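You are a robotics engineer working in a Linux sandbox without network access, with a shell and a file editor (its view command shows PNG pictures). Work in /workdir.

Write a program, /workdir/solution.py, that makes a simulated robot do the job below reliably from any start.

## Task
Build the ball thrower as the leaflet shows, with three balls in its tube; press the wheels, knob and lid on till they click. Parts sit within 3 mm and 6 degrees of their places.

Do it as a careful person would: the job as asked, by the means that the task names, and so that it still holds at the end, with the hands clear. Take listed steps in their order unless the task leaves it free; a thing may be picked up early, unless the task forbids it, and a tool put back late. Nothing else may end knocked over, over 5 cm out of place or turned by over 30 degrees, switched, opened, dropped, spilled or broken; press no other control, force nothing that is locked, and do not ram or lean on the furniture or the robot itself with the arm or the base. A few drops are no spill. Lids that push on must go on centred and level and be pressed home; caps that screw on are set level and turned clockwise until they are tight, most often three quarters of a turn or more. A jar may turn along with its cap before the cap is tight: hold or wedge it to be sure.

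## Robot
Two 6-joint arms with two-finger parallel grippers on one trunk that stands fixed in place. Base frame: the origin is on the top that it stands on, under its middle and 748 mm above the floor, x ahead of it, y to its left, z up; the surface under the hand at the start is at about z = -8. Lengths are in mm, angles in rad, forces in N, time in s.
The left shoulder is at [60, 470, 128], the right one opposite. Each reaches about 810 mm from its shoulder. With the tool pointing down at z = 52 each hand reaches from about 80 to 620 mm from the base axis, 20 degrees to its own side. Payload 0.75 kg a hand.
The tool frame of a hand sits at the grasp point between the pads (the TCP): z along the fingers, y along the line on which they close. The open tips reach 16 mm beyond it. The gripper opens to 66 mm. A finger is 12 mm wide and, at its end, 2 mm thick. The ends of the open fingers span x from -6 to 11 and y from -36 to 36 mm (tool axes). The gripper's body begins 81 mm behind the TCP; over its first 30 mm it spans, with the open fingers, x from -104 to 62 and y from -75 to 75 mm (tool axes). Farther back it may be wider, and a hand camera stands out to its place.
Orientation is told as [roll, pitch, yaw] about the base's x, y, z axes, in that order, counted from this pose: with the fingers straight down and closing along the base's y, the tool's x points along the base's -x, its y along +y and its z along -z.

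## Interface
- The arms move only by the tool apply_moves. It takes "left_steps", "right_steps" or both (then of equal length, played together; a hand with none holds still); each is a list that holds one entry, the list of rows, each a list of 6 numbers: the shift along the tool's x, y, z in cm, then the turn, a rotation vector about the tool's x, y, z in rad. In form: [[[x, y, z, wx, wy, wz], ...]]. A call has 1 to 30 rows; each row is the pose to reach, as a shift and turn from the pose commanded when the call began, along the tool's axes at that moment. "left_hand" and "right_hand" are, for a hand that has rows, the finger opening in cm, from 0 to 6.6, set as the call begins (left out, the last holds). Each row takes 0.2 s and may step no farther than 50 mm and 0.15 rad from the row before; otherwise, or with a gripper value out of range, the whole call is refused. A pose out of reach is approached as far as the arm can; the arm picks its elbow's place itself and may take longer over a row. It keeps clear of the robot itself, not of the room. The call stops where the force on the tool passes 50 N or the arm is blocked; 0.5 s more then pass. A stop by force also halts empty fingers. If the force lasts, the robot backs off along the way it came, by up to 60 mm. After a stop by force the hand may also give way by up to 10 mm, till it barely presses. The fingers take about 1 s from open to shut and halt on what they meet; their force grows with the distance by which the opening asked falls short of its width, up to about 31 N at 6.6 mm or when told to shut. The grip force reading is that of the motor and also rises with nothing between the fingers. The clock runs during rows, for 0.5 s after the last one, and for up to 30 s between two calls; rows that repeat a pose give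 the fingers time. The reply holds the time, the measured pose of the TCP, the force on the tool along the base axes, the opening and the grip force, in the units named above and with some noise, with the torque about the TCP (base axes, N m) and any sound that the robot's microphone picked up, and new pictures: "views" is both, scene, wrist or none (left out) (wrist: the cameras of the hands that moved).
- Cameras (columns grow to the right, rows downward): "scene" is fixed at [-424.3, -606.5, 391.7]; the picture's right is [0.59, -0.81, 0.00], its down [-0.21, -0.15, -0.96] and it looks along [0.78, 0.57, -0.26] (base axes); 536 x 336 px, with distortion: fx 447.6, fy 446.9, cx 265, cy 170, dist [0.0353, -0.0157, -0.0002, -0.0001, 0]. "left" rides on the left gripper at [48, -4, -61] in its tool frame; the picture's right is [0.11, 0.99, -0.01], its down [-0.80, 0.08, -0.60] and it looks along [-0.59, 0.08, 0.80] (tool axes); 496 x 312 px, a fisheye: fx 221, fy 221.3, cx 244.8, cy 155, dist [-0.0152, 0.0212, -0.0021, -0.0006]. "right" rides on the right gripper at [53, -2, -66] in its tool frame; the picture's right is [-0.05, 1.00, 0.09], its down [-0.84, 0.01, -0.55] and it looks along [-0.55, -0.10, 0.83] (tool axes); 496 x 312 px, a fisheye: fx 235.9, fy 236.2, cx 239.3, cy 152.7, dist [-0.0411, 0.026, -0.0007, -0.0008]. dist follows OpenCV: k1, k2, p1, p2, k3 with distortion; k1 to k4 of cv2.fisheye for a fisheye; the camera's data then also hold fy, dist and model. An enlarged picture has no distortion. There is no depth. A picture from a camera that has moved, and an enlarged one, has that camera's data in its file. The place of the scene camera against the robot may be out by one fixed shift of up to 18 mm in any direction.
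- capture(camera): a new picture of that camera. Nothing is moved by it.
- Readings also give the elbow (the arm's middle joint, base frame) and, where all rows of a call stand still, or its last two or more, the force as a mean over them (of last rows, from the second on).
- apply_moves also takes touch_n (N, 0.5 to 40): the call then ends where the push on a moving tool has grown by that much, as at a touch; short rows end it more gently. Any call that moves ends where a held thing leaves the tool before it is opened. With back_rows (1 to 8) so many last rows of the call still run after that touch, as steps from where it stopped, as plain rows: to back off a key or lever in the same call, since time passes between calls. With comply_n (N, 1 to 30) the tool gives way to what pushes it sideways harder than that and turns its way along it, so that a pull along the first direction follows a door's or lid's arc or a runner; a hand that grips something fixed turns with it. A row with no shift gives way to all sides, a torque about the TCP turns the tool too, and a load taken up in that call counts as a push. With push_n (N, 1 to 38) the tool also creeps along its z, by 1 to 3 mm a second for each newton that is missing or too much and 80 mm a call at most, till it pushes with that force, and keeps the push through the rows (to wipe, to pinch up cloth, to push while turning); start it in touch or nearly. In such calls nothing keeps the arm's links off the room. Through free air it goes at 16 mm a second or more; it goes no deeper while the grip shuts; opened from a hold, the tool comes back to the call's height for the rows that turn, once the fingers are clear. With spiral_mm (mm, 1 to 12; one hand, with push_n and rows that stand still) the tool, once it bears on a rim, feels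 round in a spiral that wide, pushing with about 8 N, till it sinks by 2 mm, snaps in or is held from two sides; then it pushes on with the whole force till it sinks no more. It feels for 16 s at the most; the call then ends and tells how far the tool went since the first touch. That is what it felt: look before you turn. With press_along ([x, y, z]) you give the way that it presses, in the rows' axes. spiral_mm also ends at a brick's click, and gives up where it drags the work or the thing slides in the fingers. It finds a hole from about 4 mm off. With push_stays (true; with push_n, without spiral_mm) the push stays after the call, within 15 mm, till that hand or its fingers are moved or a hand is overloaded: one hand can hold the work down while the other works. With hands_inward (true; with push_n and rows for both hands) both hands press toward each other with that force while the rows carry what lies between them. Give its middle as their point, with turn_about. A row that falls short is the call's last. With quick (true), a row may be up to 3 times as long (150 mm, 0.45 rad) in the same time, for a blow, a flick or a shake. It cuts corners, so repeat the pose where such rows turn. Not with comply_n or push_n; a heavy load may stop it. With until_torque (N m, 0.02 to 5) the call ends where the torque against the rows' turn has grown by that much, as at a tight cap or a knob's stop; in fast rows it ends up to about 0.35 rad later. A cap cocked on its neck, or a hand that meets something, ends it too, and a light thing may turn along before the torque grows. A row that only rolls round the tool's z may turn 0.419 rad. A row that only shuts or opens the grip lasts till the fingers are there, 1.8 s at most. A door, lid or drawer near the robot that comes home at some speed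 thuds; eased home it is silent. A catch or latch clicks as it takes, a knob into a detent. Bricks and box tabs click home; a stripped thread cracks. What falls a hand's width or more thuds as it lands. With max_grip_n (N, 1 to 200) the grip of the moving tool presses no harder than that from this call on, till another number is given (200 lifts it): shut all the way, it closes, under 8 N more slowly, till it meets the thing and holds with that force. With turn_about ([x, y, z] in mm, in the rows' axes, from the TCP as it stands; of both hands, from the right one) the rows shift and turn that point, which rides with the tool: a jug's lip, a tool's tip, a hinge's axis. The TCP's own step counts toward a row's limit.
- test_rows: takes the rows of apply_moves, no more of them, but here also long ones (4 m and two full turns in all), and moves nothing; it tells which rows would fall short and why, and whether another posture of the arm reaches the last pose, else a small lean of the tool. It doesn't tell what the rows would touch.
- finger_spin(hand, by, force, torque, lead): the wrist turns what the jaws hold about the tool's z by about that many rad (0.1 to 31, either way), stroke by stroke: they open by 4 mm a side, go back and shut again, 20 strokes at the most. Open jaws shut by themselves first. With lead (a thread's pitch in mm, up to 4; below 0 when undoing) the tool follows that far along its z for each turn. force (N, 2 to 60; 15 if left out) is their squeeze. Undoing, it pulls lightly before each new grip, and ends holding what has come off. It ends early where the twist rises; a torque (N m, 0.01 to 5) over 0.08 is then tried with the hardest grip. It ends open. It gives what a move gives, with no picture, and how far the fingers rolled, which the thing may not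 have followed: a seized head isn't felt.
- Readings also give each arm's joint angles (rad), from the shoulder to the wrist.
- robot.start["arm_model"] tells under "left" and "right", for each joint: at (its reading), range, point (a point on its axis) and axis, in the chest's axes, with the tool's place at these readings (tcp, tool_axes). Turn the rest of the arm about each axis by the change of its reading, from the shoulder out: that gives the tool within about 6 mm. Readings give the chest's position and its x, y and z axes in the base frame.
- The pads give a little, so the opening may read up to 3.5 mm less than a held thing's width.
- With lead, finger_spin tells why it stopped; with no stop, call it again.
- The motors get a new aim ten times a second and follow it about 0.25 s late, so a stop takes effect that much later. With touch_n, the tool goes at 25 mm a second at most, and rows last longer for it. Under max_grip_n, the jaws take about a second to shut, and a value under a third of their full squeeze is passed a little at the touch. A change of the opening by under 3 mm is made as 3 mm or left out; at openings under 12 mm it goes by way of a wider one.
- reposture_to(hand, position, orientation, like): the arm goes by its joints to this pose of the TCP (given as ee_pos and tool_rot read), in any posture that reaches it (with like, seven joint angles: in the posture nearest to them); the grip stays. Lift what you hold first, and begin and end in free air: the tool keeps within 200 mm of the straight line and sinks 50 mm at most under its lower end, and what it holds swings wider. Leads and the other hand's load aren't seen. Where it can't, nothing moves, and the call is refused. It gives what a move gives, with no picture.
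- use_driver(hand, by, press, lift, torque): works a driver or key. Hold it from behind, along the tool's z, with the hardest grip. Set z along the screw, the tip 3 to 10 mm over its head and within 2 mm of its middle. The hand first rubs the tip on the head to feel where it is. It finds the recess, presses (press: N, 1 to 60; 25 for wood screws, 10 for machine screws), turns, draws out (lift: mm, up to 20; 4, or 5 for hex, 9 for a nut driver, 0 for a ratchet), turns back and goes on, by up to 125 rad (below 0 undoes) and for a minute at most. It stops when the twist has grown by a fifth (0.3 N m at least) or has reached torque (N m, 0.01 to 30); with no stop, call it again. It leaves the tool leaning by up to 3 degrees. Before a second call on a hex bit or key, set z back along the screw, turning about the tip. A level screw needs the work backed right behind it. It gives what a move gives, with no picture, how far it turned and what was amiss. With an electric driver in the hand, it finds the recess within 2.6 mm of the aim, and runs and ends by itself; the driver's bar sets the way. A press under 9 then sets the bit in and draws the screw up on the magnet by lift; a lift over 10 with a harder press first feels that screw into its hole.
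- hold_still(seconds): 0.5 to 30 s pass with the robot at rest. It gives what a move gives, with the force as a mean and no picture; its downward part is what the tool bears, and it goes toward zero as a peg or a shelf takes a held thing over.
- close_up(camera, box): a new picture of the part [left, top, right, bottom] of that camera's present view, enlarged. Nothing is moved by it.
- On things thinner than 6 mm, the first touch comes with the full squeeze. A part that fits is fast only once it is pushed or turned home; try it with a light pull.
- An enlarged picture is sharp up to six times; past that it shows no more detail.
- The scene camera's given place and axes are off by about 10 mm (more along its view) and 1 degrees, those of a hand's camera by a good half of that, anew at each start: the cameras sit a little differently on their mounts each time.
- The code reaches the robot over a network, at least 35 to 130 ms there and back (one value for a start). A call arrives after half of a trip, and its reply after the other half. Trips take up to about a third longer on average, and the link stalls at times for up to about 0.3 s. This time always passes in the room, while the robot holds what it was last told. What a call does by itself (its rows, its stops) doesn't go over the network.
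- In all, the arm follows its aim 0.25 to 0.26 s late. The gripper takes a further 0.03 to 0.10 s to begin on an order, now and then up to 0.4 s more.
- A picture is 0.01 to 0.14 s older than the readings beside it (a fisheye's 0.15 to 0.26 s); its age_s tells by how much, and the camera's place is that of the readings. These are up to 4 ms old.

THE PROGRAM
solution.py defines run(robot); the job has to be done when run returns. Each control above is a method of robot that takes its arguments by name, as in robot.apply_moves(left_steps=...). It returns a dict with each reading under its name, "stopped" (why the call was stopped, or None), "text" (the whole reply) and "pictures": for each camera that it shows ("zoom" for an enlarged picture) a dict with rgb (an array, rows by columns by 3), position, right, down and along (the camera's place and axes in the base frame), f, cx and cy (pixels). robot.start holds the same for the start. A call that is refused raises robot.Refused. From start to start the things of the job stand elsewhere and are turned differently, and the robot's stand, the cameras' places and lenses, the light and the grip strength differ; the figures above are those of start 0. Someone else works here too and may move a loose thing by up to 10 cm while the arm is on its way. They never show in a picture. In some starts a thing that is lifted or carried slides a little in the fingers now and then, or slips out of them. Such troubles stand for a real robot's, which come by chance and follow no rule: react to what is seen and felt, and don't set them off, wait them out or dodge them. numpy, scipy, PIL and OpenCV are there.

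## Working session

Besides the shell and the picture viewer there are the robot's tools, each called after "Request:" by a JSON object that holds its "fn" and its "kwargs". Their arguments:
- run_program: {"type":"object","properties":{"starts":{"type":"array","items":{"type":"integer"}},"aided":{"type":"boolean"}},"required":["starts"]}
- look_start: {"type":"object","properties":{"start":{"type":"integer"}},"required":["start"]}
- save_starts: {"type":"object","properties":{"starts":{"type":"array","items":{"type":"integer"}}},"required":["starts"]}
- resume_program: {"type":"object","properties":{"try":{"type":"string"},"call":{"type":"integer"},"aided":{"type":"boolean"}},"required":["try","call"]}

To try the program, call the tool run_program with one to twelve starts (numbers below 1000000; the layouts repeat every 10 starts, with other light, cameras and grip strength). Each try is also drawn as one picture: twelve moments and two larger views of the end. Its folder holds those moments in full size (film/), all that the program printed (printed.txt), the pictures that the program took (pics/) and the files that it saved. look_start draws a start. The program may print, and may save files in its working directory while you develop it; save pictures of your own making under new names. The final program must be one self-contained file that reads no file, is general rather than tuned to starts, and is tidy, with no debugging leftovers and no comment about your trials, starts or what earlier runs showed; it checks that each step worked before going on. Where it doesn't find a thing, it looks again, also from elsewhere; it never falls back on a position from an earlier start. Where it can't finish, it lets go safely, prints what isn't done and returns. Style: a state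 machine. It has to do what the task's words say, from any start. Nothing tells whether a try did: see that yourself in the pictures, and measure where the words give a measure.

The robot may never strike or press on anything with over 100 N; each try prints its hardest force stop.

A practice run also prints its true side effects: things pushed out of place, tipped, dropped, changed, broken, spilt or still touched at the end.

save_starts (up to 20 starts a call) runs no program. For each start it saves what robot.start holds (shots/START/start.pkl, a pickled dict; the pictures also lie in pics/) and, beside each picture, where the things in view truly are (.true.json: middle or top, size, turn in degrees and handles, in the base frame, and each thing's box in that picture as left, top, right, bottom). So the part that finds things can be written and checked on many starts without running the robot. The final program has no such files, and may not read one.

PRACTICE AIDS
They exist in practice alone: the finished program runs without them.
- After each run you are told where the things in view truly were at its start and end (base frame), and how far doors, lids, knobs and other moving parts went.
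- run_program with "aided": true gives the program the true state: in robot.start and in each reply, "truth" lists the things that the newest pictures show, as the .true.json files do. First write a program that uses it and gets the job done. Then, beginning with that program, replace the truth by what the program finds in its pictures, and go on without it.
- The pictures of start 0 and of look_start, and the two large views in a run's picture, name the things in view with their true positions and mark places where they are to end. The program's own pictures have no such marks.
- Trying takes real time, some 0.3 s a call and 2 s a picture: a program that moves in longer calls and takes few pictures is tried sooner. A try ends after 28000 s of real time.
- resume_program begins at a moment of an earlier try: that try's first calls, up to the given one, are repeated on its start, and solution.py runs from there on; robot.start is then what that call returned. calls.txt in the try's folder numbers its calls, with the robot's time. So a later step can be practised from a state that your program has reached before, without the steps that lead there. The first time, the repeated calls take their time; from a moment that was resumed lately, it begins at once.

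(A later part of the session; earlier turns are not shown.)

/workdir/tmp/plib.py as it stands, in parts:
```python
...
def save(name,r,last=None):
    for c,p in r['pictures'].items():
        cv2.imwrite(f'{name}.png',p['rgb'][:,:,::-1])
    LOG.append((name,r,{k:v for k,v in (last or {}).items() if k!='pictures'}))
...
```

Request:
{"fn": "run_program", "kwargs": {"starts": [110,111,112,113,114,115,116,117,118,119,120,121]}}

```text
start 110: the program ran to its end; ended at 2057 s after 1690 calls; force stops 0; side effects: none; picture: runs/050_start110/film.png
truly, at the start (base frame, mm): thrower base middle [305.0, 43.0, 60.0], turned -91.0 degrees; white ball chute middle [82.0, 229.0, 13.0], turned -42.0 degrees; wheel motor middle [155.0, -180.0, 24.0], turned -113.0 degrees; wheel motor middle [172.0, -280.0, 24.0], turned -99.0 degrees; orange ramp middle [189.0, 434.0, 21.0], turned 17.0 degrees; red wheel guard middle [493.0, -216.0, 39.0], turned -19.0 degrees; battery pack middle [387.0, -252.0, 20.0], turned -168.0 degrees; clear feed tube middle [263.0, 400.0, 62.0], turned -96.0 degrees; yellow practice ball middle [414.0, 379.0, 22.0], turned 27.0 degrees; yellow practice ball middle [405.0, 338.0, 24.0], turned 119.0 degrees; yellow practice ball middle [382.0, 274.0, 24.0], turned -115.0 degrees; green throwing wheel middle [273.0, -229.0, 2.0], turned -109.0 degrees; green throwing wheel middle [392.0, -186.0, 2.0], turned -106.0 degrees; white speed knob middle [171.0, 237.0, 3.0], turned -53.0 degrees; blue tube lid middle [247.0, 286.0, 2.0], turned -75.0 degrees; leaflet middle [563.0, 123.0, 117.0], turned -96.0 degrees
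truly, at the end (base frame, mm): thrower base middle [305.0, 43.0, 60.0], turned -91.0 degrees; white ball chute middle [305.0, 33.0, 45.0], turned -91.0 degrees; wheel motor middle [254.0, 1.0, 56.0], turned -10.0 degrees; wheel motor middle [355.0, -1.0, 56.0], turned -159.0 degrees; orange ramp middle [303.0, -66.0, 53.0], turned -91.0 degrees; red wheel guard middle [305.0, 0.0, 71.0], turned -91.0 degrees; battery pack middle [233.0, 140.0, 52.0], turned 89.0 degrees; clear feed tube middle [308.0, 136.0, 177.0], turned -143.0 degrees; yellow practice ball middle [308.0, 138.0, 214.0], turned 7.0 degrees; yellow practice ball middle [308.0, 135.0, 171.0], turned 158.0 degrees; yellow practice ball middle [308.0, 138.0, 129.0], turned -96.0 degrees; green throwing wheel middle [355.0, -1.0, 81.0], turned -95.0 degrees; green throwing wheel middle [254.0, 1.0, 81.0], turned -167.0 degrees; white speed knob middle [233.0, 66.0, 39.0], turned 49.0 degrees; blue tube lid middle [308.0, 136.0, 242.0], turned -136.0 degrees; ball holder middle [403.0, 338.0, -1.0], turned -110.0 degrees
Trouble: the ball is not where it was
The ball thrower is built.

start 111: the program ran to its end; ended at 1818 s after 1388 calls; force stops 0; side effects: none; picture: runs/050_start111/film.png
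truly, at the start (base frame, mm): thrower base middle [342.0, 44.0, 62.0], turned -88.0 degrees; white ball chute middle [174.0, 281.0, 16.0], turned -94.0 degrees; wheel motor middle [184.0, -56.0, 27.0], turned -82.0 degrees; wheel motor middle [199.0, -125.0, 27.0], turned -107.0 degrees; orange ramp middle [458.0, -252.0, 24.0], turned -96.0 degrees; red wheel guard middle [543.0, -209.0, 42.0], turned -2.0 degrees; battery pack middle [96.0, 317.0, 23.0], turned -64.0 degrees; clear feed tube middle [260.0, 420.0, 64.0], turned -106.0 degrees; yellow practice ball middle [386.0, 379.0, 28.0], turned -98.0 degrees; yellow practice ball middle [376.0, 310.0, 28.0], turned -101.0 degrees; yellow practice ball middle [367.0, 241.0, 28.0], turned 136.0 degrees; green throwing wheel middle [316.0, -179.0, 5.0], turned -124.0 degrees; green throwing wheel middle [390.0, -149.0, 5.0], turned -76.0 degrees; white speed knob middle [280.0, 263.0, 6.0], turned -99.0 degrees; blue tube lid middle [285.0, 329.0, 6.0], turned -93.0 degrees; ball holder middle [376.0, 310.0, 3.0], turned -98.0 degrees
truly, at the end (base frame, mm): thrower base middle [342.0, 44.0, 62.0], turned -88.0 degrees; white ball chute middle [343.0, 33.0, 48.0], turned -88.0 degrees; wheel motor middle [393.0, 3.0, 59.0], turned -37.0 degrees; wheel motor middle [294.0, 1.0, 59.0], turned -167.0 degrees; orange ramp middle [345.0, -62.0, 56.0], turned -88.0 degrees; red wheel guard middle [344.0, 2.0, 73.0], turned -88.0 degrees; battery pack middle [266.0, 136.0, 55.0], turned 92.0 degrees; clear feed tube middle [340.0, 136.0, 177.0], turned -135.0 degrees; yellow practice ball middle [340.0, 138.0, 172.0], turned -131.0 degrees; yellow practice ball middle [339.0, 135.0, 130.0], turned -80.0 degrees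; yellow practice ball middle [340.0, 135.0, 214.0], turned 130.0 degrees; green throwing wheel middle [393.0, 3.0, 83.0], turned -107.0 degrees; green throwing wheel middle [294.0, 1.0, 83.0], turned -64.0 degrees; white speed knob middle [270.0, 63.0, 42.0], turned -82.0 degrees; blue tube lid middle [340.0, 136.0, 241.0], turned -167.0 degrees; ball holder middle [376.0, 310.0, 3.0], turned -98.0 degrees
Trouble: the left arm stopped: stopped in row 13 (left hand): the held thing left the tool; the commanded pose is now the measured one
Trouble: the wheel is not where it was
The ball thrower is built.

start 112: the program ran to its end; ended at 1511 s after 1195 calls; force stops 0; side effects: none; picture: runs/050_start112/film.png
truly, at the start (base frame, mm): thrower base middle [319.0, 36.0, 58.0], turned -95.0 degrees; white ball chute middle [118.0, 221.0, 16.0], turned -92.0 degrees; wheel motor middle [271.0, 410.0, 26.0], turned -74.0 degrees; wheel motor middle [194.0, -258.0, 26.0], turned -91.0 degrees; orange ramp middle [316.0, -275.0, 23.0], turned -106.0 degrees; red wheel guard middle [427.0, -271.0, 39.0], turned 15.0 degrees; battery pack middle [192.0, -167.0, 22.0], turned -68.0 degrees; clear feed tube middle [357.0, 355.0, 59.0], turned -119.0 degrees; yellow practice ball middle [476.0, 339.0, 26.0], turned 75.0 degrees; yellow practice ball middle [465.0, 271.0, 26.0], turned -99.0 degrees; yellow practice ball middle [454.0, 204.0, 26.0], turned -149.0 degrees; green throwing wheel middle [260.0, -203.0, 6.0], turned -106.0 degrees; green throwing wheel middle [339.0, -218.0, 6.0], turned -106.0 degrees; white speed knob middle [252.0, 221.0, 7.0], turned -112.0 degrees; blue tube lid middle [314.0, 273.0, 6.0], turned -70.0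 degrees; ball holder middle [465.0, 271.0, 4.0], turned -99.0 degrees
truly, at the end (base frame, mm): thrower base middle [319.0, 36.0, 58.0], turned -95.0 degrees; white ball chute middle [319.0, 26.0, 45.0], turned -95.0 degrees; wheel motor middle [271.0, 1.0, 55.0], turned -3.0 degrees; wheel motor middle [360.0, -7.0, 55.0], turned -156.0 degrees; orange ramp middle [311.0, -61.0, 52.0], turned -95.0 degrees; red wheel guard middle [316.0, -2.0, 68.0], turned -95.0 degrees; battery pack middle [260.0, 126.0, 51.0], turned 84.0 degrees; clear feed tube middle [327.0, 119.0, 162.0], turned -155.0 degrees; yellow practice ball middle [327.0, 120.0, 195.0], turned -134.0 degrees; yellow practice ball middle [328.0, 120.0, 119.0], turned -130.0 degrees; yellow practice ball middle [326.0, 118.0, 157.0], turned -169.0 degrees; green throwing wheel middle [360.0, -7.0, 77.0], turned -65.0 degrees; green throwing wheel middle [271.0, 1.0, 77.0], turned -142.0 degrees; white speed knob middle [256.0, 60.0, 40.0], turned -103.0 degrees; blue tube lid middle [327.0, 119.0, 220.0], turned -90.0 degrees; ball holder middle [465.0, 278.0, 4.0], turned -99.0 degrees
The ball thrower is built.

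start 113: the program ran to its end; ended at 2103 s after 1640 calls; force stops 0; side effects: none; picture: runs/050_start113/film.png
truly, at the start (base frame, mm): thrower base middle [292.0, 4.0, 53.0], turned -108.0 degrees; white ball chute middle [88.0, 235.0, 13.0], turned -44.0 degrees; wheel motor middle [91.0, -49.0, 23.0], turned -69.0 degrees; wheel motor middle [111.0, -222.0, 23.0], turned -111.0 degrees; orange ramp middle [373.0, -265.0, 20.0], turned -76.0 degrees; red wheel guard middle [436.0, -295.0, 35.0], turned -2.0 degrees; battery pack middle [112.0, 345.0, 19.0], turned -118.0 degrees; clear feed tube middle [200.0, 370.0, 55.0], turned -98.0 degrees; yellow practice ball middle [382.0, 368.0, 24.0], turned 24.0 degrees; yellow practice ball middle [363.0, 301.0, 24.0], turned 94.0 degrees; yellow practice ball middle [344.0, 234.0, 24.0], turned 176.0 degrees; green throwing wheel middle [205.0, -190.0, 3.0], turned -121.0 degrees; green throwing wheel middle [287.0, -228.0, 3.0], turned -139.0 degrees; white speed knob middle [211.0, 221.0, 4.0], turned -48.0 degrees; blue tube lid middle [244.0, 302.0, 3.0], turned -77.0 degrees; ball holder middle [363.0, 301.0, 2.0], turned -106.0 degrees
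truly, at the end (base frame, mm): thrower base middle [292.0, 6.0, 53.0], turned -108.0 degrees; white ball chute middle [289.0, -3.0, 41.0], turned -108.0 degrees; wheel motor middle [239.0, -16.0, 50.0], turned -43.0 degrees; wheel motor middle [322.0, -43.0, 50.0], turned 153.0 degrees; orange ramp middle [262.0, -84.0, 48.0], turned -108.0 degrees; red wheel guard middle [281.0, -29.0, 63.0], turned -108.0 degrees; battery pack middle [257.0, 105.0, 47.0], turned 72.0 degrees; clear feed tube middle [318.0, 83.0, 155.0], turned -131.0 degrees; yellow practice ball middle [319.0, 84.0, 187.0], turned -88.0 degrees; yellow practice ball middle [319.0, 83.0, 113.0], turned 42.0 degrees; yellow practice ball middle [317.0, 83.0, 150.0], turned 145.0 degrees; green throwing wheel middle [239.0, -16.0, 72.0], turned 161.0 degrees; green throwing wheel middle [322.0, -43.0, 72.0], turned -172.0 degrees; white speed knob middle [238.0, 43.0, 36.0], turned -81.0 degrees; blue tube lid middle [318.0, 83.0, 211.0], turned -170.0 degrees; ball holder middle [364.0, 304.0, 2.0], turned -106.0 degrees
Trouble: the motor is not where it was
Trouble: the right arm stopped: stopped in row 19 (right hand): the held thing left the tool; the commanded pose is now the measured one
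Trouble: the battery does not go in
The ball thrower is built.

start 114: the program ran to its end; ended at 1814 s after 1318 calls; force stops 0; side effects: none; picture: runs/050_start114/film.png
truly, at the start (base frame, mm): thrower base middle [374.0, 82.0, 57.0], turned -84.0 degrees; white ball chute middle [267.0, 309.0, 14.0], turned -99.0 degrees; wheel motor middle [165.0, -57.0, 24.0], turned -66.0 degrees; wheel motor middle [356.0, -214.0, 24.0], turned -66.0 degrees; orange ramp middle [162.0, 345.0, 21.0], turned -169.0 degrees; red wheel guard middle [485.0, -167.0, 38.0], turned 23.0 degrees; battery pack middle [433.0, -218.0, 20.0], turned -6.0 degrees; clear feed tube middle [271.0, 449.0, 59.0], turned -108.0 degrees; yellow practice ball middle [457.0, 481.0, 23.0], turned 22.0 degrees; yellow practice ball middle [440.0, 408.0, 23.0], turned 51.0 degrees; yellow practice ball middle [423.0, 335.0, 23.0], turned -69.0 degrees; green throwing wheel middle [295.0, -122.0, 3.0], turned -83.0 degrees; green throwing wheel middle [370.0, -120.0, 3.0], turned -83.0 degrees; white speed knob middle [343.0, 361.0, 4.0], turned -82.0 degrees; blue tube lid middle [357.0, 284.0, 3.0], turned -102.0 degrees; leaflet middle [635.0, 88.0, 118.0], turned -83.0 degrees
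truly, at the end (base frame, mm): thrower base middle [374.0, 82.0, 57.0], turned -84.0 degrees; white ball chute middle [375.0, 71.0, 44.0], turned -84.0 degrees; wheel motor middle [424.0, 46.0, 54.0], turned 13.0 degrees; wheel motor middle [330.0, 37.0, 54.0], turned -62.0 degrees; orange ramp middle [384.0, -20.0, 51.0], turned -84.0 degrees; red wheel guard middle [378.0, 42.0, 68.0], turned -84.0 degrees; battery pack middle [295.0, 165.0, 50.0], turned 96.0 degrees; clear feed tube middle [365.0, 170.0, 168.0], turned -147.0 degrees; yellow practice ball middle [365.0, 169.0, 163.0], turned 8.0 degrees; yellow practice ball middle [366.0, 171.0, 203.0], turned 25.0 degrees; yellow practice ball middle [366.0, 171.0, 123.0], turned -56.0 degrees; green throwing wheel middle [424.0, 46.0, 78.0], turned -34.0 degrees; green throwing wheel middle [330.0, 37.0, 78.0], turned -107.0 degrees; white speed knob middle [304.0, 95.0, 38.0], turned -121.0 degrees; blue tube lid middle [365.0, 170.0, 229.0], turned -80.0 degrees; ball holder middle [439.0, 409.0, 0.0], turned -103.0 degrees
Trouble: the chute is not where it was
The ball thrower is built.

start 115: the program ran to its end; ended at 2365 s after 1813 calls; force stops 0; side effects: none; picture: runs/050_start115/film.png
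truly, at the start (base frame, mm): thrower base middle [368.0, 1.0, 54.0], turned -91.0 degrees; white ball chute middle [100.0, 135.0, 14.0], turned -93.0 degrees; wheel motor middle [199.0, -110.0, 24.0], turned -79.0 degrees; wheel motor middle [129.0, -229.0, 24.0], turned -112.0 degrees; orange ramp middle [163.0, 358.0, 21.0], turned 165.0 degrees; red wheel guard middle [405.0, -261.0, 36.0], turned -13.0 degrees; battery pack middle [262.0, -256.0, 20.0], turned 8.0 degrees; clear feed tube middle [259.0, 337.0, 56.0], turned -113.0 degrees; yellow practice ball middle [488.0, 315.0, 23.0], turned -109.0 degrees; yellow practice ball middle [465.0, 247.0, 23.0], turned -109.0 degrees; yellow practice ball middle [442.0, 179.0, 23.0], turned -50.0 degrees; green throwing wheel middle [152.0, -177.0, 4.0], turned -74.0 degrees; green throwing wheel middle [326.0, -193.0, 4.0], turned -65.0 degrees; white speed knob middle [184.0, 129.0, 5.0], turned -68.0 degrees; blue tube lid middle [323.0, 317.0, 4.0], turned -131.0 degrees; leaflet middle [593.0, -53.0, 136.0], turned -92.0 degrees
truly, at the end (base frame, mm): thrower base middle [369.0, 2.0, 54.0], turned -91.0 degrees; white ball chute middle [368.0, -8.0, 42.0], turned -91.0 degrees; wheel motor middle [412.0, -36.0, 51.0], turned -155.0 degrees; wheel motor middle [324.0, -34.0, 51.0], turned 171.0 degrees; orange ramp middle [367.0, -92.0, 49.0], turned -91.0 degrees; red wheel guard middle [368.0, -35.0, 64.0], turned -91.0 degrees; battery pack middle [306.0, 87.0, 48.0], turned 89.0 degrees; clear feed tube middle [370.0, 83.0, 156.0], turned -128.0 degrees; yellow practice ball middle [371.0, 84.0, 151.0], turned -152.0 degrees; yellow practice ball middle [369.0, 83.0, 188.0], turned -115.0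 degrees; yellow practice ball middle [369.0, 83.0, 114.0], turned -82.0 degrees; green throwing wheel middle [412.0, -36.0, 73.0], turned -103.0 degrees; green throwing wheel middle [324.0, -34.0, 73.0], turned -66.0 degrees; white speed knob middle [306.0, 21.0, 37.0], turned -82.0 degrees; blue tube lid middle [370.0, 83.0, 212.0], turned -101.0 degrees; ball holder middle [467.0, 251.0, 2.0], turned -109.0 degrees
Trouble: the motor is not where it was
Trouble: the ramp does not go in
Trouble: the ball is not in the fingers
The ball thrower is built.

start 116: the program ran to its end; ended at 1518 s after 1169 calls; force stops 0; side effects: none; picture: runs/050_start116/film.png
truly, at the start (base frame, mm): thrower base middle [259.0, 22.0, 58.0], turned -89.0 degrees; white ball chute middle [186.0, 290.0, 16.0], turned -85.0 degrees; wheel motor middle [199.0, -140.0, 27.0], turned -118.0 degrees; wheel motor middle [66.0, -117.0, 27.0], turned -143.0 degrees; orange ramp middle [355.0, -255.0, 24.0], turned -70.0 degrees; red wheel guard middle [493.0, -188.0, 39.0], turned -40.0 degrees; battery pack middle [228.0, 399.0, 23.0], turned -60.0 degrees; clear feed tube middle [291.0, 381.0, 60.0], turned -72.0 degrees; yellow practice ball middle [400.0, 407.0, 27.0], turned -98.0 degrees; yellow practice ball middle [389.0, 334.0, 27.0], turned 172.0 degrees; yellow practice ball middle [379.0, 261.0, 27.0], turned -65.0 degrees; green throwing wheel middle [270.0, -173.0, 6.0], turned -111.0 degrees; green throwing wheel middle [360.0, -190.0, 6.0], turned -107.0 degrees; white speed knob middle [286.0, 225.0, 7.0], turned -102.0 degrees; blue tube lid middle [264.0, 295.0, 7.0], turned -95.0 degrees; ball holder middle [389.0, 334.0, 4.0],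 turned -98.0 degrees
truly, at the end (base frame, mm): thrower base middle [259.0, 22.0, 58.0], turned -89.0 degrees; white ball chute middle [259.0, 13.0, 45.0], turned -89.0 degrees; wheel motor middle [214.0, -16.0, 55.0], turned -28.0 degrees; wheel motor middle [304.0, -16.0, 55.0], turned 128.0 degrees; orange ramp middle [260.0, -75.0, 52.0], turned -90.0 degrees; red wheel guard middle [259.0, -16.0, 68.0], turned -89.0 degrees; battery pack middle [191.0, 107.0, 51.0], turned -89.0 degrees; clear feed tube middle [258.0, 107.0, 164.0], turned -117.0 degrees; yellow practice ball middle [257.0, 108.0, 159.0], turned -136.0 degrees; yellow practice ball middle [259.0, 107.0, 120.0], turned 120.0 degrees; yellow practice ball middle [259.0, 106.0, 197.0], turned -83.0 degrees; green throwing wheel middle [304.0, -16.0, 77.0], turned -50.0 degrees; green throwing wheel middle [214.0, -16.0, 77.0], turned 147.0 degrees; white speed knob middle [193.0, 41.0, 40.0], turned -81.0 degrees; blue tube lid middle [258.0, 107.0, 222.0], turned -141.0 degrees; ball holder middle [390.0, 336.0, 4.0], turned -98.0 degrees
Trouble: the knob is not where it was
The ball thrower is built.

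start 117: the program ran to its end; ended at 1431 s after 1085 calls; force stops 0; side effects: none; picture: runs/050_start117/film.png
truly, at the start (base frame, mm): thrower base middle [361.0, 104.0, 63.0], turned -90.0 degrees; white ball chute middle [213.0, 352.0, 19.0], turned -59.0 degrees; wheel motor middle [151.0, 49.0, 30.0], turned -107.0 degrees; wheel motor middle [313.0, -209.0, 30.0], turned -128.0 degrees; orange ramp middle [417.0, -176.0, 27.0], turned -64.0 degrees; red wheel guard middle [497.0, -137.0, 43.0], turned 11.0 degrees; battery pack middle [269.0, 500.0, 26.0], turned -126.0 degrees; clear feed tube middle [304.0, 423.0, 65.0], turned -106.0 degrees; yellow practice ball middle [397.0, 452.0, 29.0], turned -74.0 degrees; yellow practice ball middle [418.0, 381.0, 29.0], turned -101.0 degrees; yellow practice ball middle [438.0, 311.0, 29.0], turned -119.0 degrees; green throwing wheel middle [320.0, -120.0, 8.0], turned -80.0 degrees; green throwing wheel middle [394.0, -92.0, 8.0], turned -79.0 degrees; white speed knob middle [335.0, 281.0, 9.0], turned -79.0 degrees; blue tube lid middle [301.0, 338.0, 9.0], turned -80.0 degrees; leaflet middle [654.0, -28.0, 128.0], turned -89.0 degrees
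truly, at the end (base frame, mm): thrower base middle [361.0, 104.0, 63.0], turned -90.0 degrees; white ball chute middle [361.0, 94.0, 49.0], turned -90.0 degrees; wheel motor middle [408.0, 64.0, 60.0], turned -34.0 degrees; wheel motor middle [314.0, 64.0, 60.0], turned 141.0 degrees; orange ramp middle [361.0, 1.0, 57.0], turned -90.0 degrees; red wheel guard middle [361.0, 63.0, 73.0], turned -90.0 degrees; battery pack middle [292.0, 194.0, 56.0], turned -90.0 degrees; clear feed tube middle [362.0, 192.0, 173.0], turned -136.0 degrees; yellow practice ball middle [362.0, 194.0, 168.0], turned -119.0 degrees; yellow practice ball middle [361.0, 191.0, 128.0], turned -134.0 degrees; yellow practice ball middle [361.0, 191.0, 208.0], turned -126.0 degrees; green throwing wheel middle [408.0, 64.0, 83.0], turned -50.0 degrees; green throwing wheel middle [314.0, 64.0, 83.0], turned -64.0 degrees; white speed knob middle [293.0, 124.0, 44.0], turned -49.0 degrees; blue tube lid middle [362.0, 192.0, 235.0], turned -96.0 degrees; ball holder middle [415.0, 380.0, 6.0], turned -73.0 degrees
The ball thrower is built.

start 118: the program ran to its end; ended at 1806 s after 1260 calls; force stops 0; side effects: none; picture: runs/050_start118/film.png
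truly, at the start (base frame, mm): thrower base middle [270.0, 40.0, 61.0], turned -97.0 degrees; white ball chute middle [282.0, 326.0, 15.0], turned -86.0 degrees; wheel motor middle [163.0, -167.0, 26.0], turned -112.0 degrees; wheel motor middle [328.0, -238.0, 26.0], turned -120.0 degrees; orange ramp middle [202.0, -246.0, 23.0], turned 79.0 degrees; red wheel guard middle [444.0, -228.0, 40.0], turned 2.0 degrees; battery pack middle [147.0, 275.0, 22.0], turned -94.0 degrees; clear feed tube middle [378.0, 395.0, 63.0], turned -104.0 degrees; yellow practice ball middle [469.0, 331.0, 25.0], turned -120.0 degrees; yellow practice ball middle [463.0, 259.0, 25.0], turned -95.0 degrees; yellow practice ball middle [457.0, 186.0, 25.0], turned -95.0 degrees; green throwing wheel middle [249.0, -146.0, 5.0], turned -84.0 degrees; green throwing wheel middle [382.0, -176.0, 5.0], turned -91.0 degrees; white speed knob middle [368.0, 234.0, 6.0], turned -125.0 degrees; blue tube lid middle [354.0, 308.0, 5.0], turned -90.0 degrees; ball holder middle [463.0, 259.0, 1.0], turned -95.0 degrees
truly, at the end (base frame, mm): thrower base middle [270.0, 40.0, 61.0], turned -97.0 degrees; white ball chute middle [269.0, 29.0, 47.0], turned -97.0 degrees; wheel motor middle [216.0, 4.0, 58.0], turned -13.0 degrees; wheel motor middle [314.0, -7.0, 58.0], turned -172.0 degrees; orange ramp middle [258.0, -66.0, 54.0], turned -97.0 degrees; red wheel guard middle [265.0, -2.0, 72.0], turned -97.0 degrees; battery pack middle [209.0, 141.0, 53.0], turned -97.0 degrees; clear feed tube middle [281.0, 131.0, 175.0], turned -140.0 degrees; yellow practice ball middle [282.0, 130.0, 170.0], turned -160.0 degrees; yellow practice ball middle [281.0, 132.0, 128.0], turned -101.0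 degrees; yellow practice ball middle [281.0, 132.0, 211.0], turned -116.0 degrees; green throwing wheel middle [314.0, -7.0, 82.0], turned -166.0 degrees; green throwing wheel middle [216.0, 4.0, 82.0], turned -83.0 degrees; white speed knob middle [202.0, 69.0, 41.0], turned -132.0 degrees; blue tube lid middle [281.0, 131.0, 238.0], turned -112.0 degrees; ball holder middle [462.0, 258.0, 1.0], turned -95.0 degrees
Trouble: the chute is not where it was
Trouble: the left arm stopped: stopped in row 8 (left hand): the held thing left the tool; the commanded pose is now the measured one
The ball thrower is built.

start 119: the program ran to its end; ended at 1381 s after 1072 calls; force stops 0; side effects: none; picture: runs/050_start119/film.png
truly, at the start (base frame, mm): thrower base middle [316.0, 47.0, 58.0], turned -98.0 degrees; white ball chute middle [177.0, 274.0, 15.0], turned -125.0 degrees; wheel motor middle [113.0, -68.0, 25.0], turned -98.0 degrees; wheel motor middle [99.0, -159.0, 25.0], turned -67.0 degrees; orange ramp middle [328.0, -200.0, 22.0], turned -58.0 degrees; red wheel guard middle [484.0, -119.0, 39.0], turned 10.0 degrees; battery pack middle [209.0, 417.0, 21.0], turned -87.0 degrees; clear feed tube middle [301.0, 422.0, 60.0], turned -111.0 degrees; yellow practice ball middle [422.0, 424.0, 26.0], turned -51.0 degrees; yellow practice ball middle [436.0, 357.0, 26.0], turned -78.0 degrees; yellow practice ball middle [450.0, 291.0, 26.0], turned 167.0 degrees; green throwing wheel middle [246.0, -129.0, 4.0], turned -77.0 degrees; green throwing wheel middle [378.0, -147.0, 4.0], turned -108.0 degrees; white speed knob middle [234.0, 253.0, 5.0], turned -104.0 degrees; blue tube lid middle [278.0, 350.0, 5.0], turned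 -67.0 degrees; ball holder middle [436.0, 357.0, 2.0], turned -78.0 degrees
truly, at the end (base frame, mm): thrower base middle [316.0, 47.0, 58.0], turned -98.0 degrees; white ball chute middle [314.0, 36.0, 45.0], turned -98.0 degrees; wheel motor middle [357.0, 2.0, 55.0], turned -15.0 degrees; wheel motor middle [265.0, 14.0, 55.0], turned 30.0 degrees; orange ramp middle [303.0, -53.0, 52.0], turned -97.0 degrees; red wheel guard middle [311.0, 7.0, 69.0], turned -98.0 degrees; battery pack middle [259.0, 144.0, 51.0], turned -97.0 degrees; clear feed tube middle [328.0, 133.0, 167.0], turned -149.0 degrees; yellow practice ball middle [329.0, 132.0, 202.0], turned -105.0 degrees; yellow practice ball middle [328.0, 132.0, 123.0], turned -98.0 degrees; yellow practice ball middle [327.0, 134.0, 162.0], turned 139.0 degrees; green throwing wheel middle [357.0, 2.0, 78.0], turned -143.0 degrees; green throwing wheel middle [265.0, 14.0, 78.0], turned -176.0 degrees; white speed knob middle [252.0, 75.0, 39.0], turned -111.0 degrees; blue tube lid middle [328.0, 133.0, 228.0], turned -45.0 degrees; ball holder middle [436.0, 361.0, 2.0], turned -78.0 degrees
The ball thrower is built.

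start 120: the program ran to its end; ended at 2206 s after 1852 calls; force stops 0; side effects: none; picture: runs/050_start120/film.png
truly, at the start (base frame, mm): thrower base middle [305.0, 43.0, 60.0], turned -91.0 degrees; white ball chute middle [82.0, 229.0, 13.0], turned -42.0 degrees; wheel motor middle [155.0, -180.0, 24.0], turned -113.0 degrees; wheel motor middle [172.0, -280.0, 24.0], turned -99.0 degrees; orange ramp middle [189.0, 434.0, 21.0], turned 17.0 degrees; red wheel guard middle [493.0, -216.0, 39.0], turned -19.0 degrees; battery pack middle [387.0, -252.0, 20.0], turned -168.0 degrees; clear feed tube middle [263.0, 400.0, 62.0], turned -96.0 degrees; yellow practice ball middle [414.0, 379.0, 22.0], turned 27.0 degrees; yellow practice ball middle [405.0, 338.0, 24.0], turned 119.0 degrees; yellow practice ball middle [382.0, 274.0, 24.0], turned -115.0 degrees; green throwing wheel middle [273.0, -229.0, 2.0], turned -109.0 degrees; green throwing wheel middle [392.0, -186.0, 2.0], turned -106.0 degrees; white speed knob middle [171.0, 237.0, 3.0], turned -53.0 degrees; blue tube lid middle [247.0, 286.0, 2.0], turned -75.0 degrees; leaflet middle [563.0, 123.0, 117.0], turned -96.0 degrees
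truly, at the end (base frame, mm): thrower base middle [305.0, 43.0, 60.0], turned -91.0 degrees; white ball chute middle [305.0, 32.0, 45.0], turned -91.0 degrees; wheel motor middle [254.0, 1.0, 56.0], turned -9.0 degrees; wheel motor middle [354.0, -2.0, 56.0], turned -158.0 degrees; orange ramp middle [303.0, -66.0, 53.0], turned -92.0 degrees; red wheel guard middle [304.0, 0.0, 71.0], turned 89.0 degrees; battery pack middle [233.0, 140.0, 52.0], turned -91.0 degrees; clear feed tube middle [308.0, 137.0, 177.0], turned -142.0 degrees; yellow practice ball middle [308.0, 138.0, 214.0], turned -25.0 degrees; yellow practice ball middle [308.0, 138.0, 129.0], turned 151.0 degrees; yellow practice ball middle [307.0, 135.0, 171.0], turned -131.0 degrees; green throwing wheel middle [354.0, -2.0, 81.0], turned -64.0 degrees; green throwing wheel middle [254.0, 1.0, 81.0], turned 164.0 degrees; white speed knob middle [233.0, 66.0, 39.0], turned 46.0 degrees; blue tube lid middle [308.0, 137.0, 242.0], turned -136.0 degrees; ball holder middle [404.0, 337.0, -1.0], turned -110.0 degrees
Trouble: the chute is not where it was
Trouble: the battery is not where it was
Trouble: the ball is not where it was
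The ball thrower is built.

start 121: the program ran to its end; ended at 1723 s after 1336 calls; force stops 0; side effects: none; picture: runs/050_start121/film.png
truly, at the start (base frame, mm): thrower base middle [342.0, 44.0, 62.0], turned -88.0 degrees; white ball chute middle [174.0, 281.0, 16.0], turned -94.0 degrees; wheel motor middle [184.0, -56.0, 27.0], turned -82.0 degrees; wheel motor middle [199.0, -125.0, 27.0], turned -107.0 degrees; orange ramp middle [458.0, -252.0, 24.0], turned -96.0 degrees; red wheel guard middle [543.0, -209.0, 42.0], turned -2.0 degrees; battery pack middle [96.0, 317.0, 23.0], turned -64.0 degrees; clear feed tube middle [261.0, 419.0, 64.0], turned -107.0 degrees; yellow practice ball middle [386.0, 379.0, 28.0], turned -98.0 degrees; yellow practice ball middle [376.0, 310.0, 28.0], turned -101.0 degrees; yellow practice ball middle [367.0, 241.0, 28.0], turned 136.0 degrees; green throwing wheel middle [316.0, -179.0, 5.0], turned -124.0 degrees; green throwing wheel middle [390.0, -149.0, 5.0], turned -76.0 degrees; white speed knob middle [280.0, 263.0, 6.0], turned -99.0 degrees; blue tube lid middle [285.0, 329.0, 6.0], turned -93.0 degrees; ball holder middle [376.0, 310.0, 3.0], turned -98.0 degrees
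truly, at the end (base frame, mm): thrower base middle [342.0, 44.0, 62.0], turned -88.0 degrees; white ball chute middle [342.0, 33.0, 48.0], turned -89.0 degrees; wheel motor middle [393.0, 4.0, 59.0], turned -35.0 degrees; wheel motor middle [294.0, 1.0, 59.0], turned -166.0 degrees; orange ramp middle [345.0, -63.0, 56.0], turned -88.0 degrees; red wheel guard middle [344.0, 2.0, 73.0], turned -88.0 degrees; battery pack middle [266.0, 136.0, 55.0], turned 91.0 degrees; clear feed tube middle [340.0, 136.0, 177.0], turned -134.0 degrees; yellow practice ball middle [339.0, 134.0, 130.0], turned -93.0 degrees; yellow practice ball middle [338.0, 136.0, 214.0], turned -30.0 degrees; yellow practice ball middle [341.0, 137.0, 172.0], turned 157.0 degrees; green throwing wheel middle [393.0, 4.0, 83.0], turned -106.0 degrees; green throwing wheel middle [294.0, 1.0, 83.0], turned 25.0 degrees; white speed knob middle [270.0, 63.0, 42.0], turned -83.0 degrees; blue tube lid middle [340.0, 136.0, 241.0], turned -92.0 degrees; ball holder middle [375.0, 309.0, 3.0], turned -98.0 degrees
Trouble: the left arm stopped: stopped in row 11 (left hand): the held thing left the tool; the commanded pose is now the measured one
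The ball thrower is built.
```

```bash
cd /workdir && cat > tmp/ends050.txt <<'E'
110|305 43 60 -91|305 33 45 -91|254 1 56|355 -1 56|303 -66 53 -91|305 0 71 -91|233 140 52 89|308 136 177|308 138 214|308 135 171|308 138 129|355 -1 81|254 1 81|233 66 39|308 136 242
111|342 44 62 -88|343 33 48 -88|393 3 59|294 1 59|345 -62 56 -88|344 2 73 -88|266 136 55 92|340 136 177|340 138 172|339 135 130|340 135 214|393 3 83|294 1 83|270 63 42|340 136 241
112|319 36 58 -95|319 26 45 -95|271 1 55|360 -7 55|311 -61 52 -95|316 -2 68 -95|260 126 51 84|327 119 162|327 120 195|328 120 119|326 118 157|360 -7 77|271 1 77|256 60 40|327 119 220
113|292 6 53 -108|289 -3 41 -108|239 -16 50|322 -43 50|262 -84 48 -108|281 -29 63 -108|257 105 47 72|318 83 155|319 84 187|319 83 113|317 83 150|239 -16 72|322 -43 72|238 43 36|318 83 211
114|374 82 57 -84|375 71 44 -84|424 46 54|330 37 54|384 -20 51 -84|378 42 68 -84|295 165 50 96|365 170 168|365 169 163|366 171 203|366 171 123|424 46 78|330 37 78|304 95 38|365 170 229
115|369 2 54 -91|368 -8 42 -91|412 -36 51|324 -34 51|367 -92 49 -91|368 -35 64 -91|306 87 48 89|370 83 156|371 84 151|369 83 188|369 83 114|412 -36 73|324 -34 73|306 21 37|370 83 212
116|259 22 58 -89|259 13 45 -89|214 -16 55|304 -16 55|260 -75 52 -90|259 -16 68 -89|191 107 51 -89|258 107 164|257 108 159|259 107 120|259 106 197|304 -16 77|214 -16 77|193 41 40|258 107 222
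117|361 104 63 -90|361 94 49 -90|408 64 60|314 64 60|361 1 57 -90|361 63 73 -90|292 194 56 -90|362 192 173|362 194 168|361 191 128|361 191 208|408 64 83|314 64 83|293 124 44|362 192 235
118|270 40 61 -97|269 29 47 -97|216 4 58|314 -7 58|258 -66 54 -97|265 -2 72 -97|209 141 53 -97|281 131 175|282 130 170|281 132 128|281 132 211|314 -7 82|216 4 82|202 69 41|281 131 238
119|316 47 58 -98|314 36 45 -98|357 2 55|265 14 55|303 -53 52 -97|311 7 69 -98|259 144 51 -97|328 133 167|329 132 202|328 132 123|327 134 162|357 2 78|265 14 78|252 75 39|328 133 228
120|305 43 60 -91|305 32 45 -91|254 1 56|354 -2 56|303 -66 53 -92|304 0 71 89|233 140 52 -91|308 137 177|308 138 214|308 138 129|307 135 171|354 -2 81|254 1 81|233 66 39|308 137 242
121|342 44 62 -88|342 33 48 -89|393 4 59|294 1 59|345 -63 56 -88|344 2 73 -88|266 136 55 91|340 136 177|339 134 130|338 136 214|341 137 172|393 4 83|294 1 83|270 63 42|340 136 241
E
python3 tmp/endcheck.py < tmp/ends050.txt
python3 - <<'E'
from PIL import Image, ImageDraw
import glob
M=Image.new('RGB',(390*4,330*3))
for i,s in enumerate(range(110,122)):
    f=sorted(glob.glob(f'runs/050_start{s}/film/*.png'))[-1]
    im=Image.open(f).convert('RGB'); w,h=im.size
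    c=im.crop((int(w*.18),int(h*.12),int(w*.72),int(h*.84))).resize((390,330),Image.LANCZOS)
    ImageDraw.Draw(c).text((4,4),str(s),fill='yellow'); M.paste(c,(390*(i%4),330*(i//4)))
M.save('tmp/ends050.png')
E
cmp solution.py runs/050_start121/solution.py && cmp solution.py runs/049_start100/solution.py && echo same file
for p in "left the tool" "not in the fingers" "does not go in" "not where it was"; do echo "$p: $(cat runs/049_*/printed.txt runs/050_*/printed.txt | grep -c "$p") times in $(grep -l "$p" runs/049_*/printed.txt runs/050_*/printed.txt | wc -l) tries"; done
echo ---; grep -n "open(\|truth\|pickle\|np.load\|imread\|imwrite\|np.save\|print(" solution.py | cut -c1-160; echo ---; grep -n "#" solution.py | cut -c1-170; echo ---; grep -ni "trial\|\brun [0-9]\|start [0-9]\|debug\|earlier" solution.py | cut -c1-160
```

```text
110 scale 1.069 worst 1.4 lid | yaw 0.0 | dz ball -1.1 ball -1.4 ball -0.6 wheel 0.2 wheel 0.2 knob -0.3 lid 1.0
111 scale 1.050 worst 1.0 tube | yaw 0.0 | dz ball -0.7 ball -0.7 ball -0.7 wheel 0.3 wheel 0.3 knob 0.0 lid 0.9
112 scale 0.953 worst 1.2 tube | yaw 1.0 | dz ball -1.5 ball -1.2 ball -1.3 wheel 0.3 wheel 0.3 knob 0.3 lid 0.5
113 scale 0.928 worst 0.8 ramp | yaw 0.0 | dz ball -1.0 ball -0.8 ball -0.9 wheel 0.6 wheel 0.6 knob 0.6 lid 0.5
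114 scale 1.009 worst 1.3 wheel | yaw 0.0 | dz ball -0.5 ball -0.8 ball -0.1 wheel 1.0 wheel 1.0 knob 0.1 lid 0.8
115 scale 0.927 worst 1.0 motor | yaw 0.0 | dz ball -0.9 ball -1.0 ball -0.8 wheel 0.6 wheel 0.6 knob 0.6 lid 0.6
116 scale 0.961 worst 1.3 battery | yaw 1.0 | dz ball -0.3 ball -0.8 ball -0.7 wheel 0.1 wheel 0.1 knob 0.4 lid 1.0
117 scale 1.005 worst 1.6 lid | yaw 0.0 | dz ball -0.9 ball -0.7 ball -1.1 wheel 0.2 wheel 0.2 knob 0.3 lid 1.5
118 scale 1.043 worst 1.4 ramp | yaw 0.0 | dz ball -0.8 ball -1.1 ball -1.6 wheel 0.6 wheel 0.6 knob 0.1 lid 0.2
119 scale 0.992 worst 1.7 lid | yaw 1.0 | dz ball -0.4 ball 0.0 ball -0.7 wheel 0.4 wheel 0.4 knob -0.1 lid 1.6
120 scale 1.071 worst 1.2 battery | yaw 1.0 | dz ball -1.4 ball -0.7 ball -1.5 wheel 0.2 wheel 0.2 knob -0.2 lid 0.7
121 scale 1.050 worst 1.1 tube | yaw 1.0 | dz ball -0.7 ball -0.7 ball -0.7 wheel 0.3 wheel 0.3 knob 0.0 lid 0.9
same file
left the tool: 7 times in 6 tries
not in the fingers: 1 times in 1 tries
does not go in: 3 times in 3 tries
not where it was: 14 times in 12 tries
---
1556:                print("Trouble:", trouble)
1559:        print("Not done: " + ", ".join(step.kind.name for step in self.todo) if self.todo else "The ball thrower is built.")
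1715:                print(f"The {step.kind.name} does not seem to be in its seat any more.")
---
10:# ---------------------------------------------------------------- poses (4 x 4, mm and rad)
85:# ---------------------------------------------------------------- solids
266:# ---------------------------------------------------------------- pictures and edge fitting
448:# ---------------------------------------------------------------- the kit, at the scale of a 40 mm ball
600:# ---------------------------------------------------------------- kinematics and calibration
756:# ---------------------------------------------------------------- moving a soft arm
905:# ---------------------------------------------------------------- finding things anywhere on the table
1173:# ---------------------------------------------------------------- choosing grips and routes
1334:# ---------------------------------------------------------------- what is known of the bench
1530:# ---------------------------------------------------------------- the job, as a state machine
1561:    # ---- helpers
1720:    # ---- states
---
```

View /workdir/tmp/ends050.png

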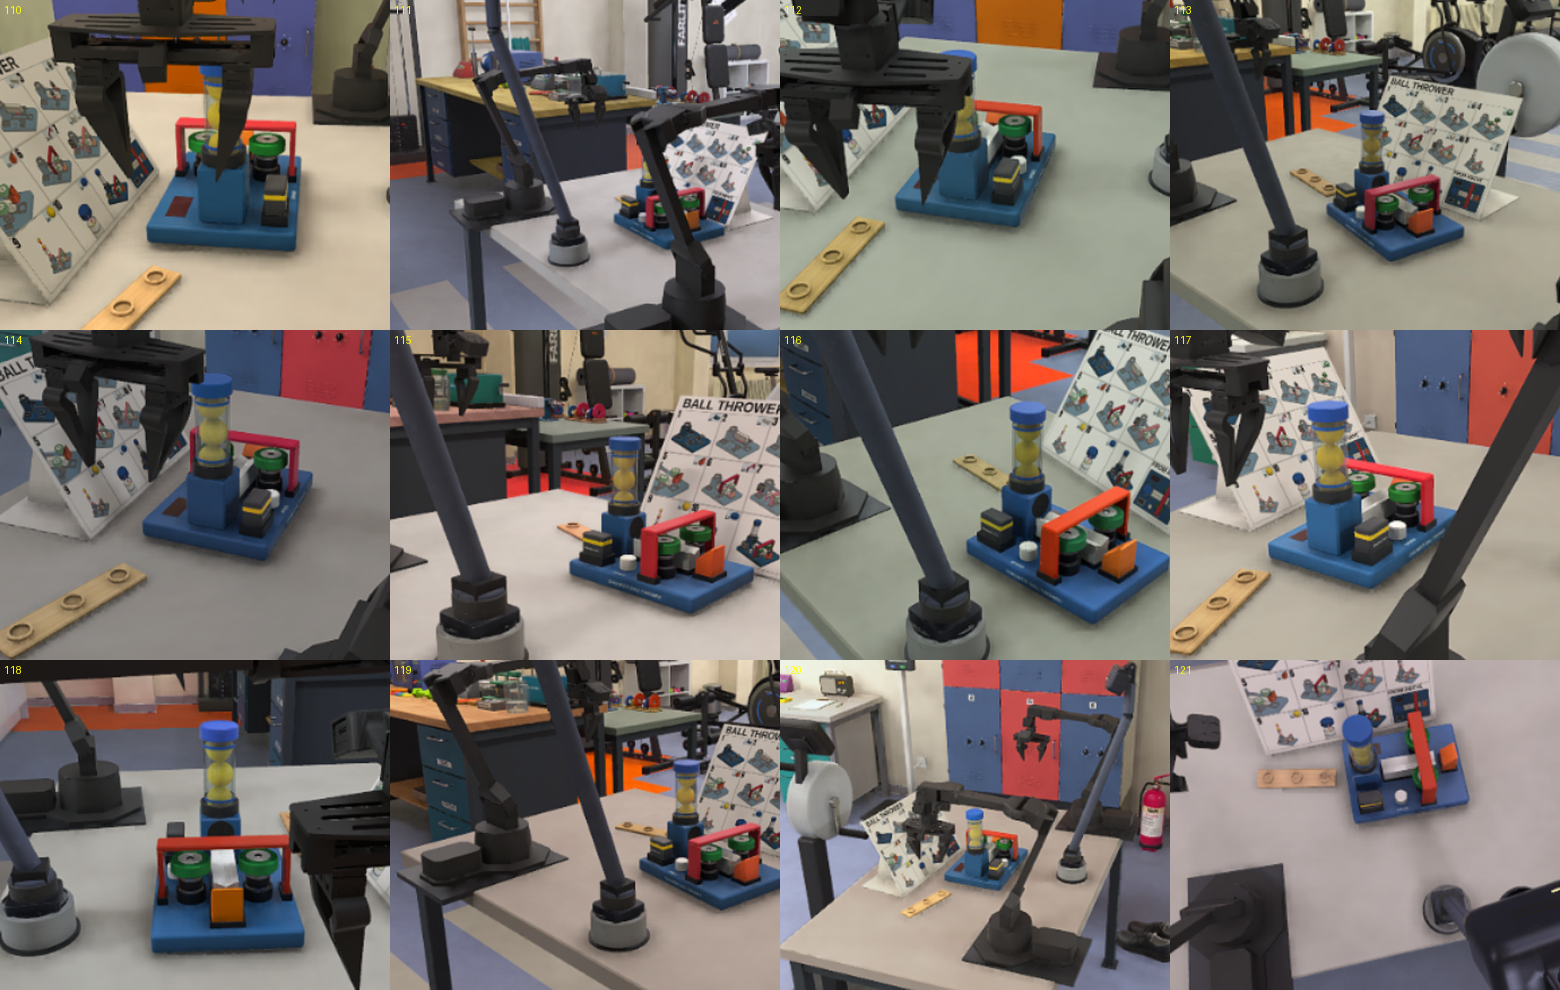

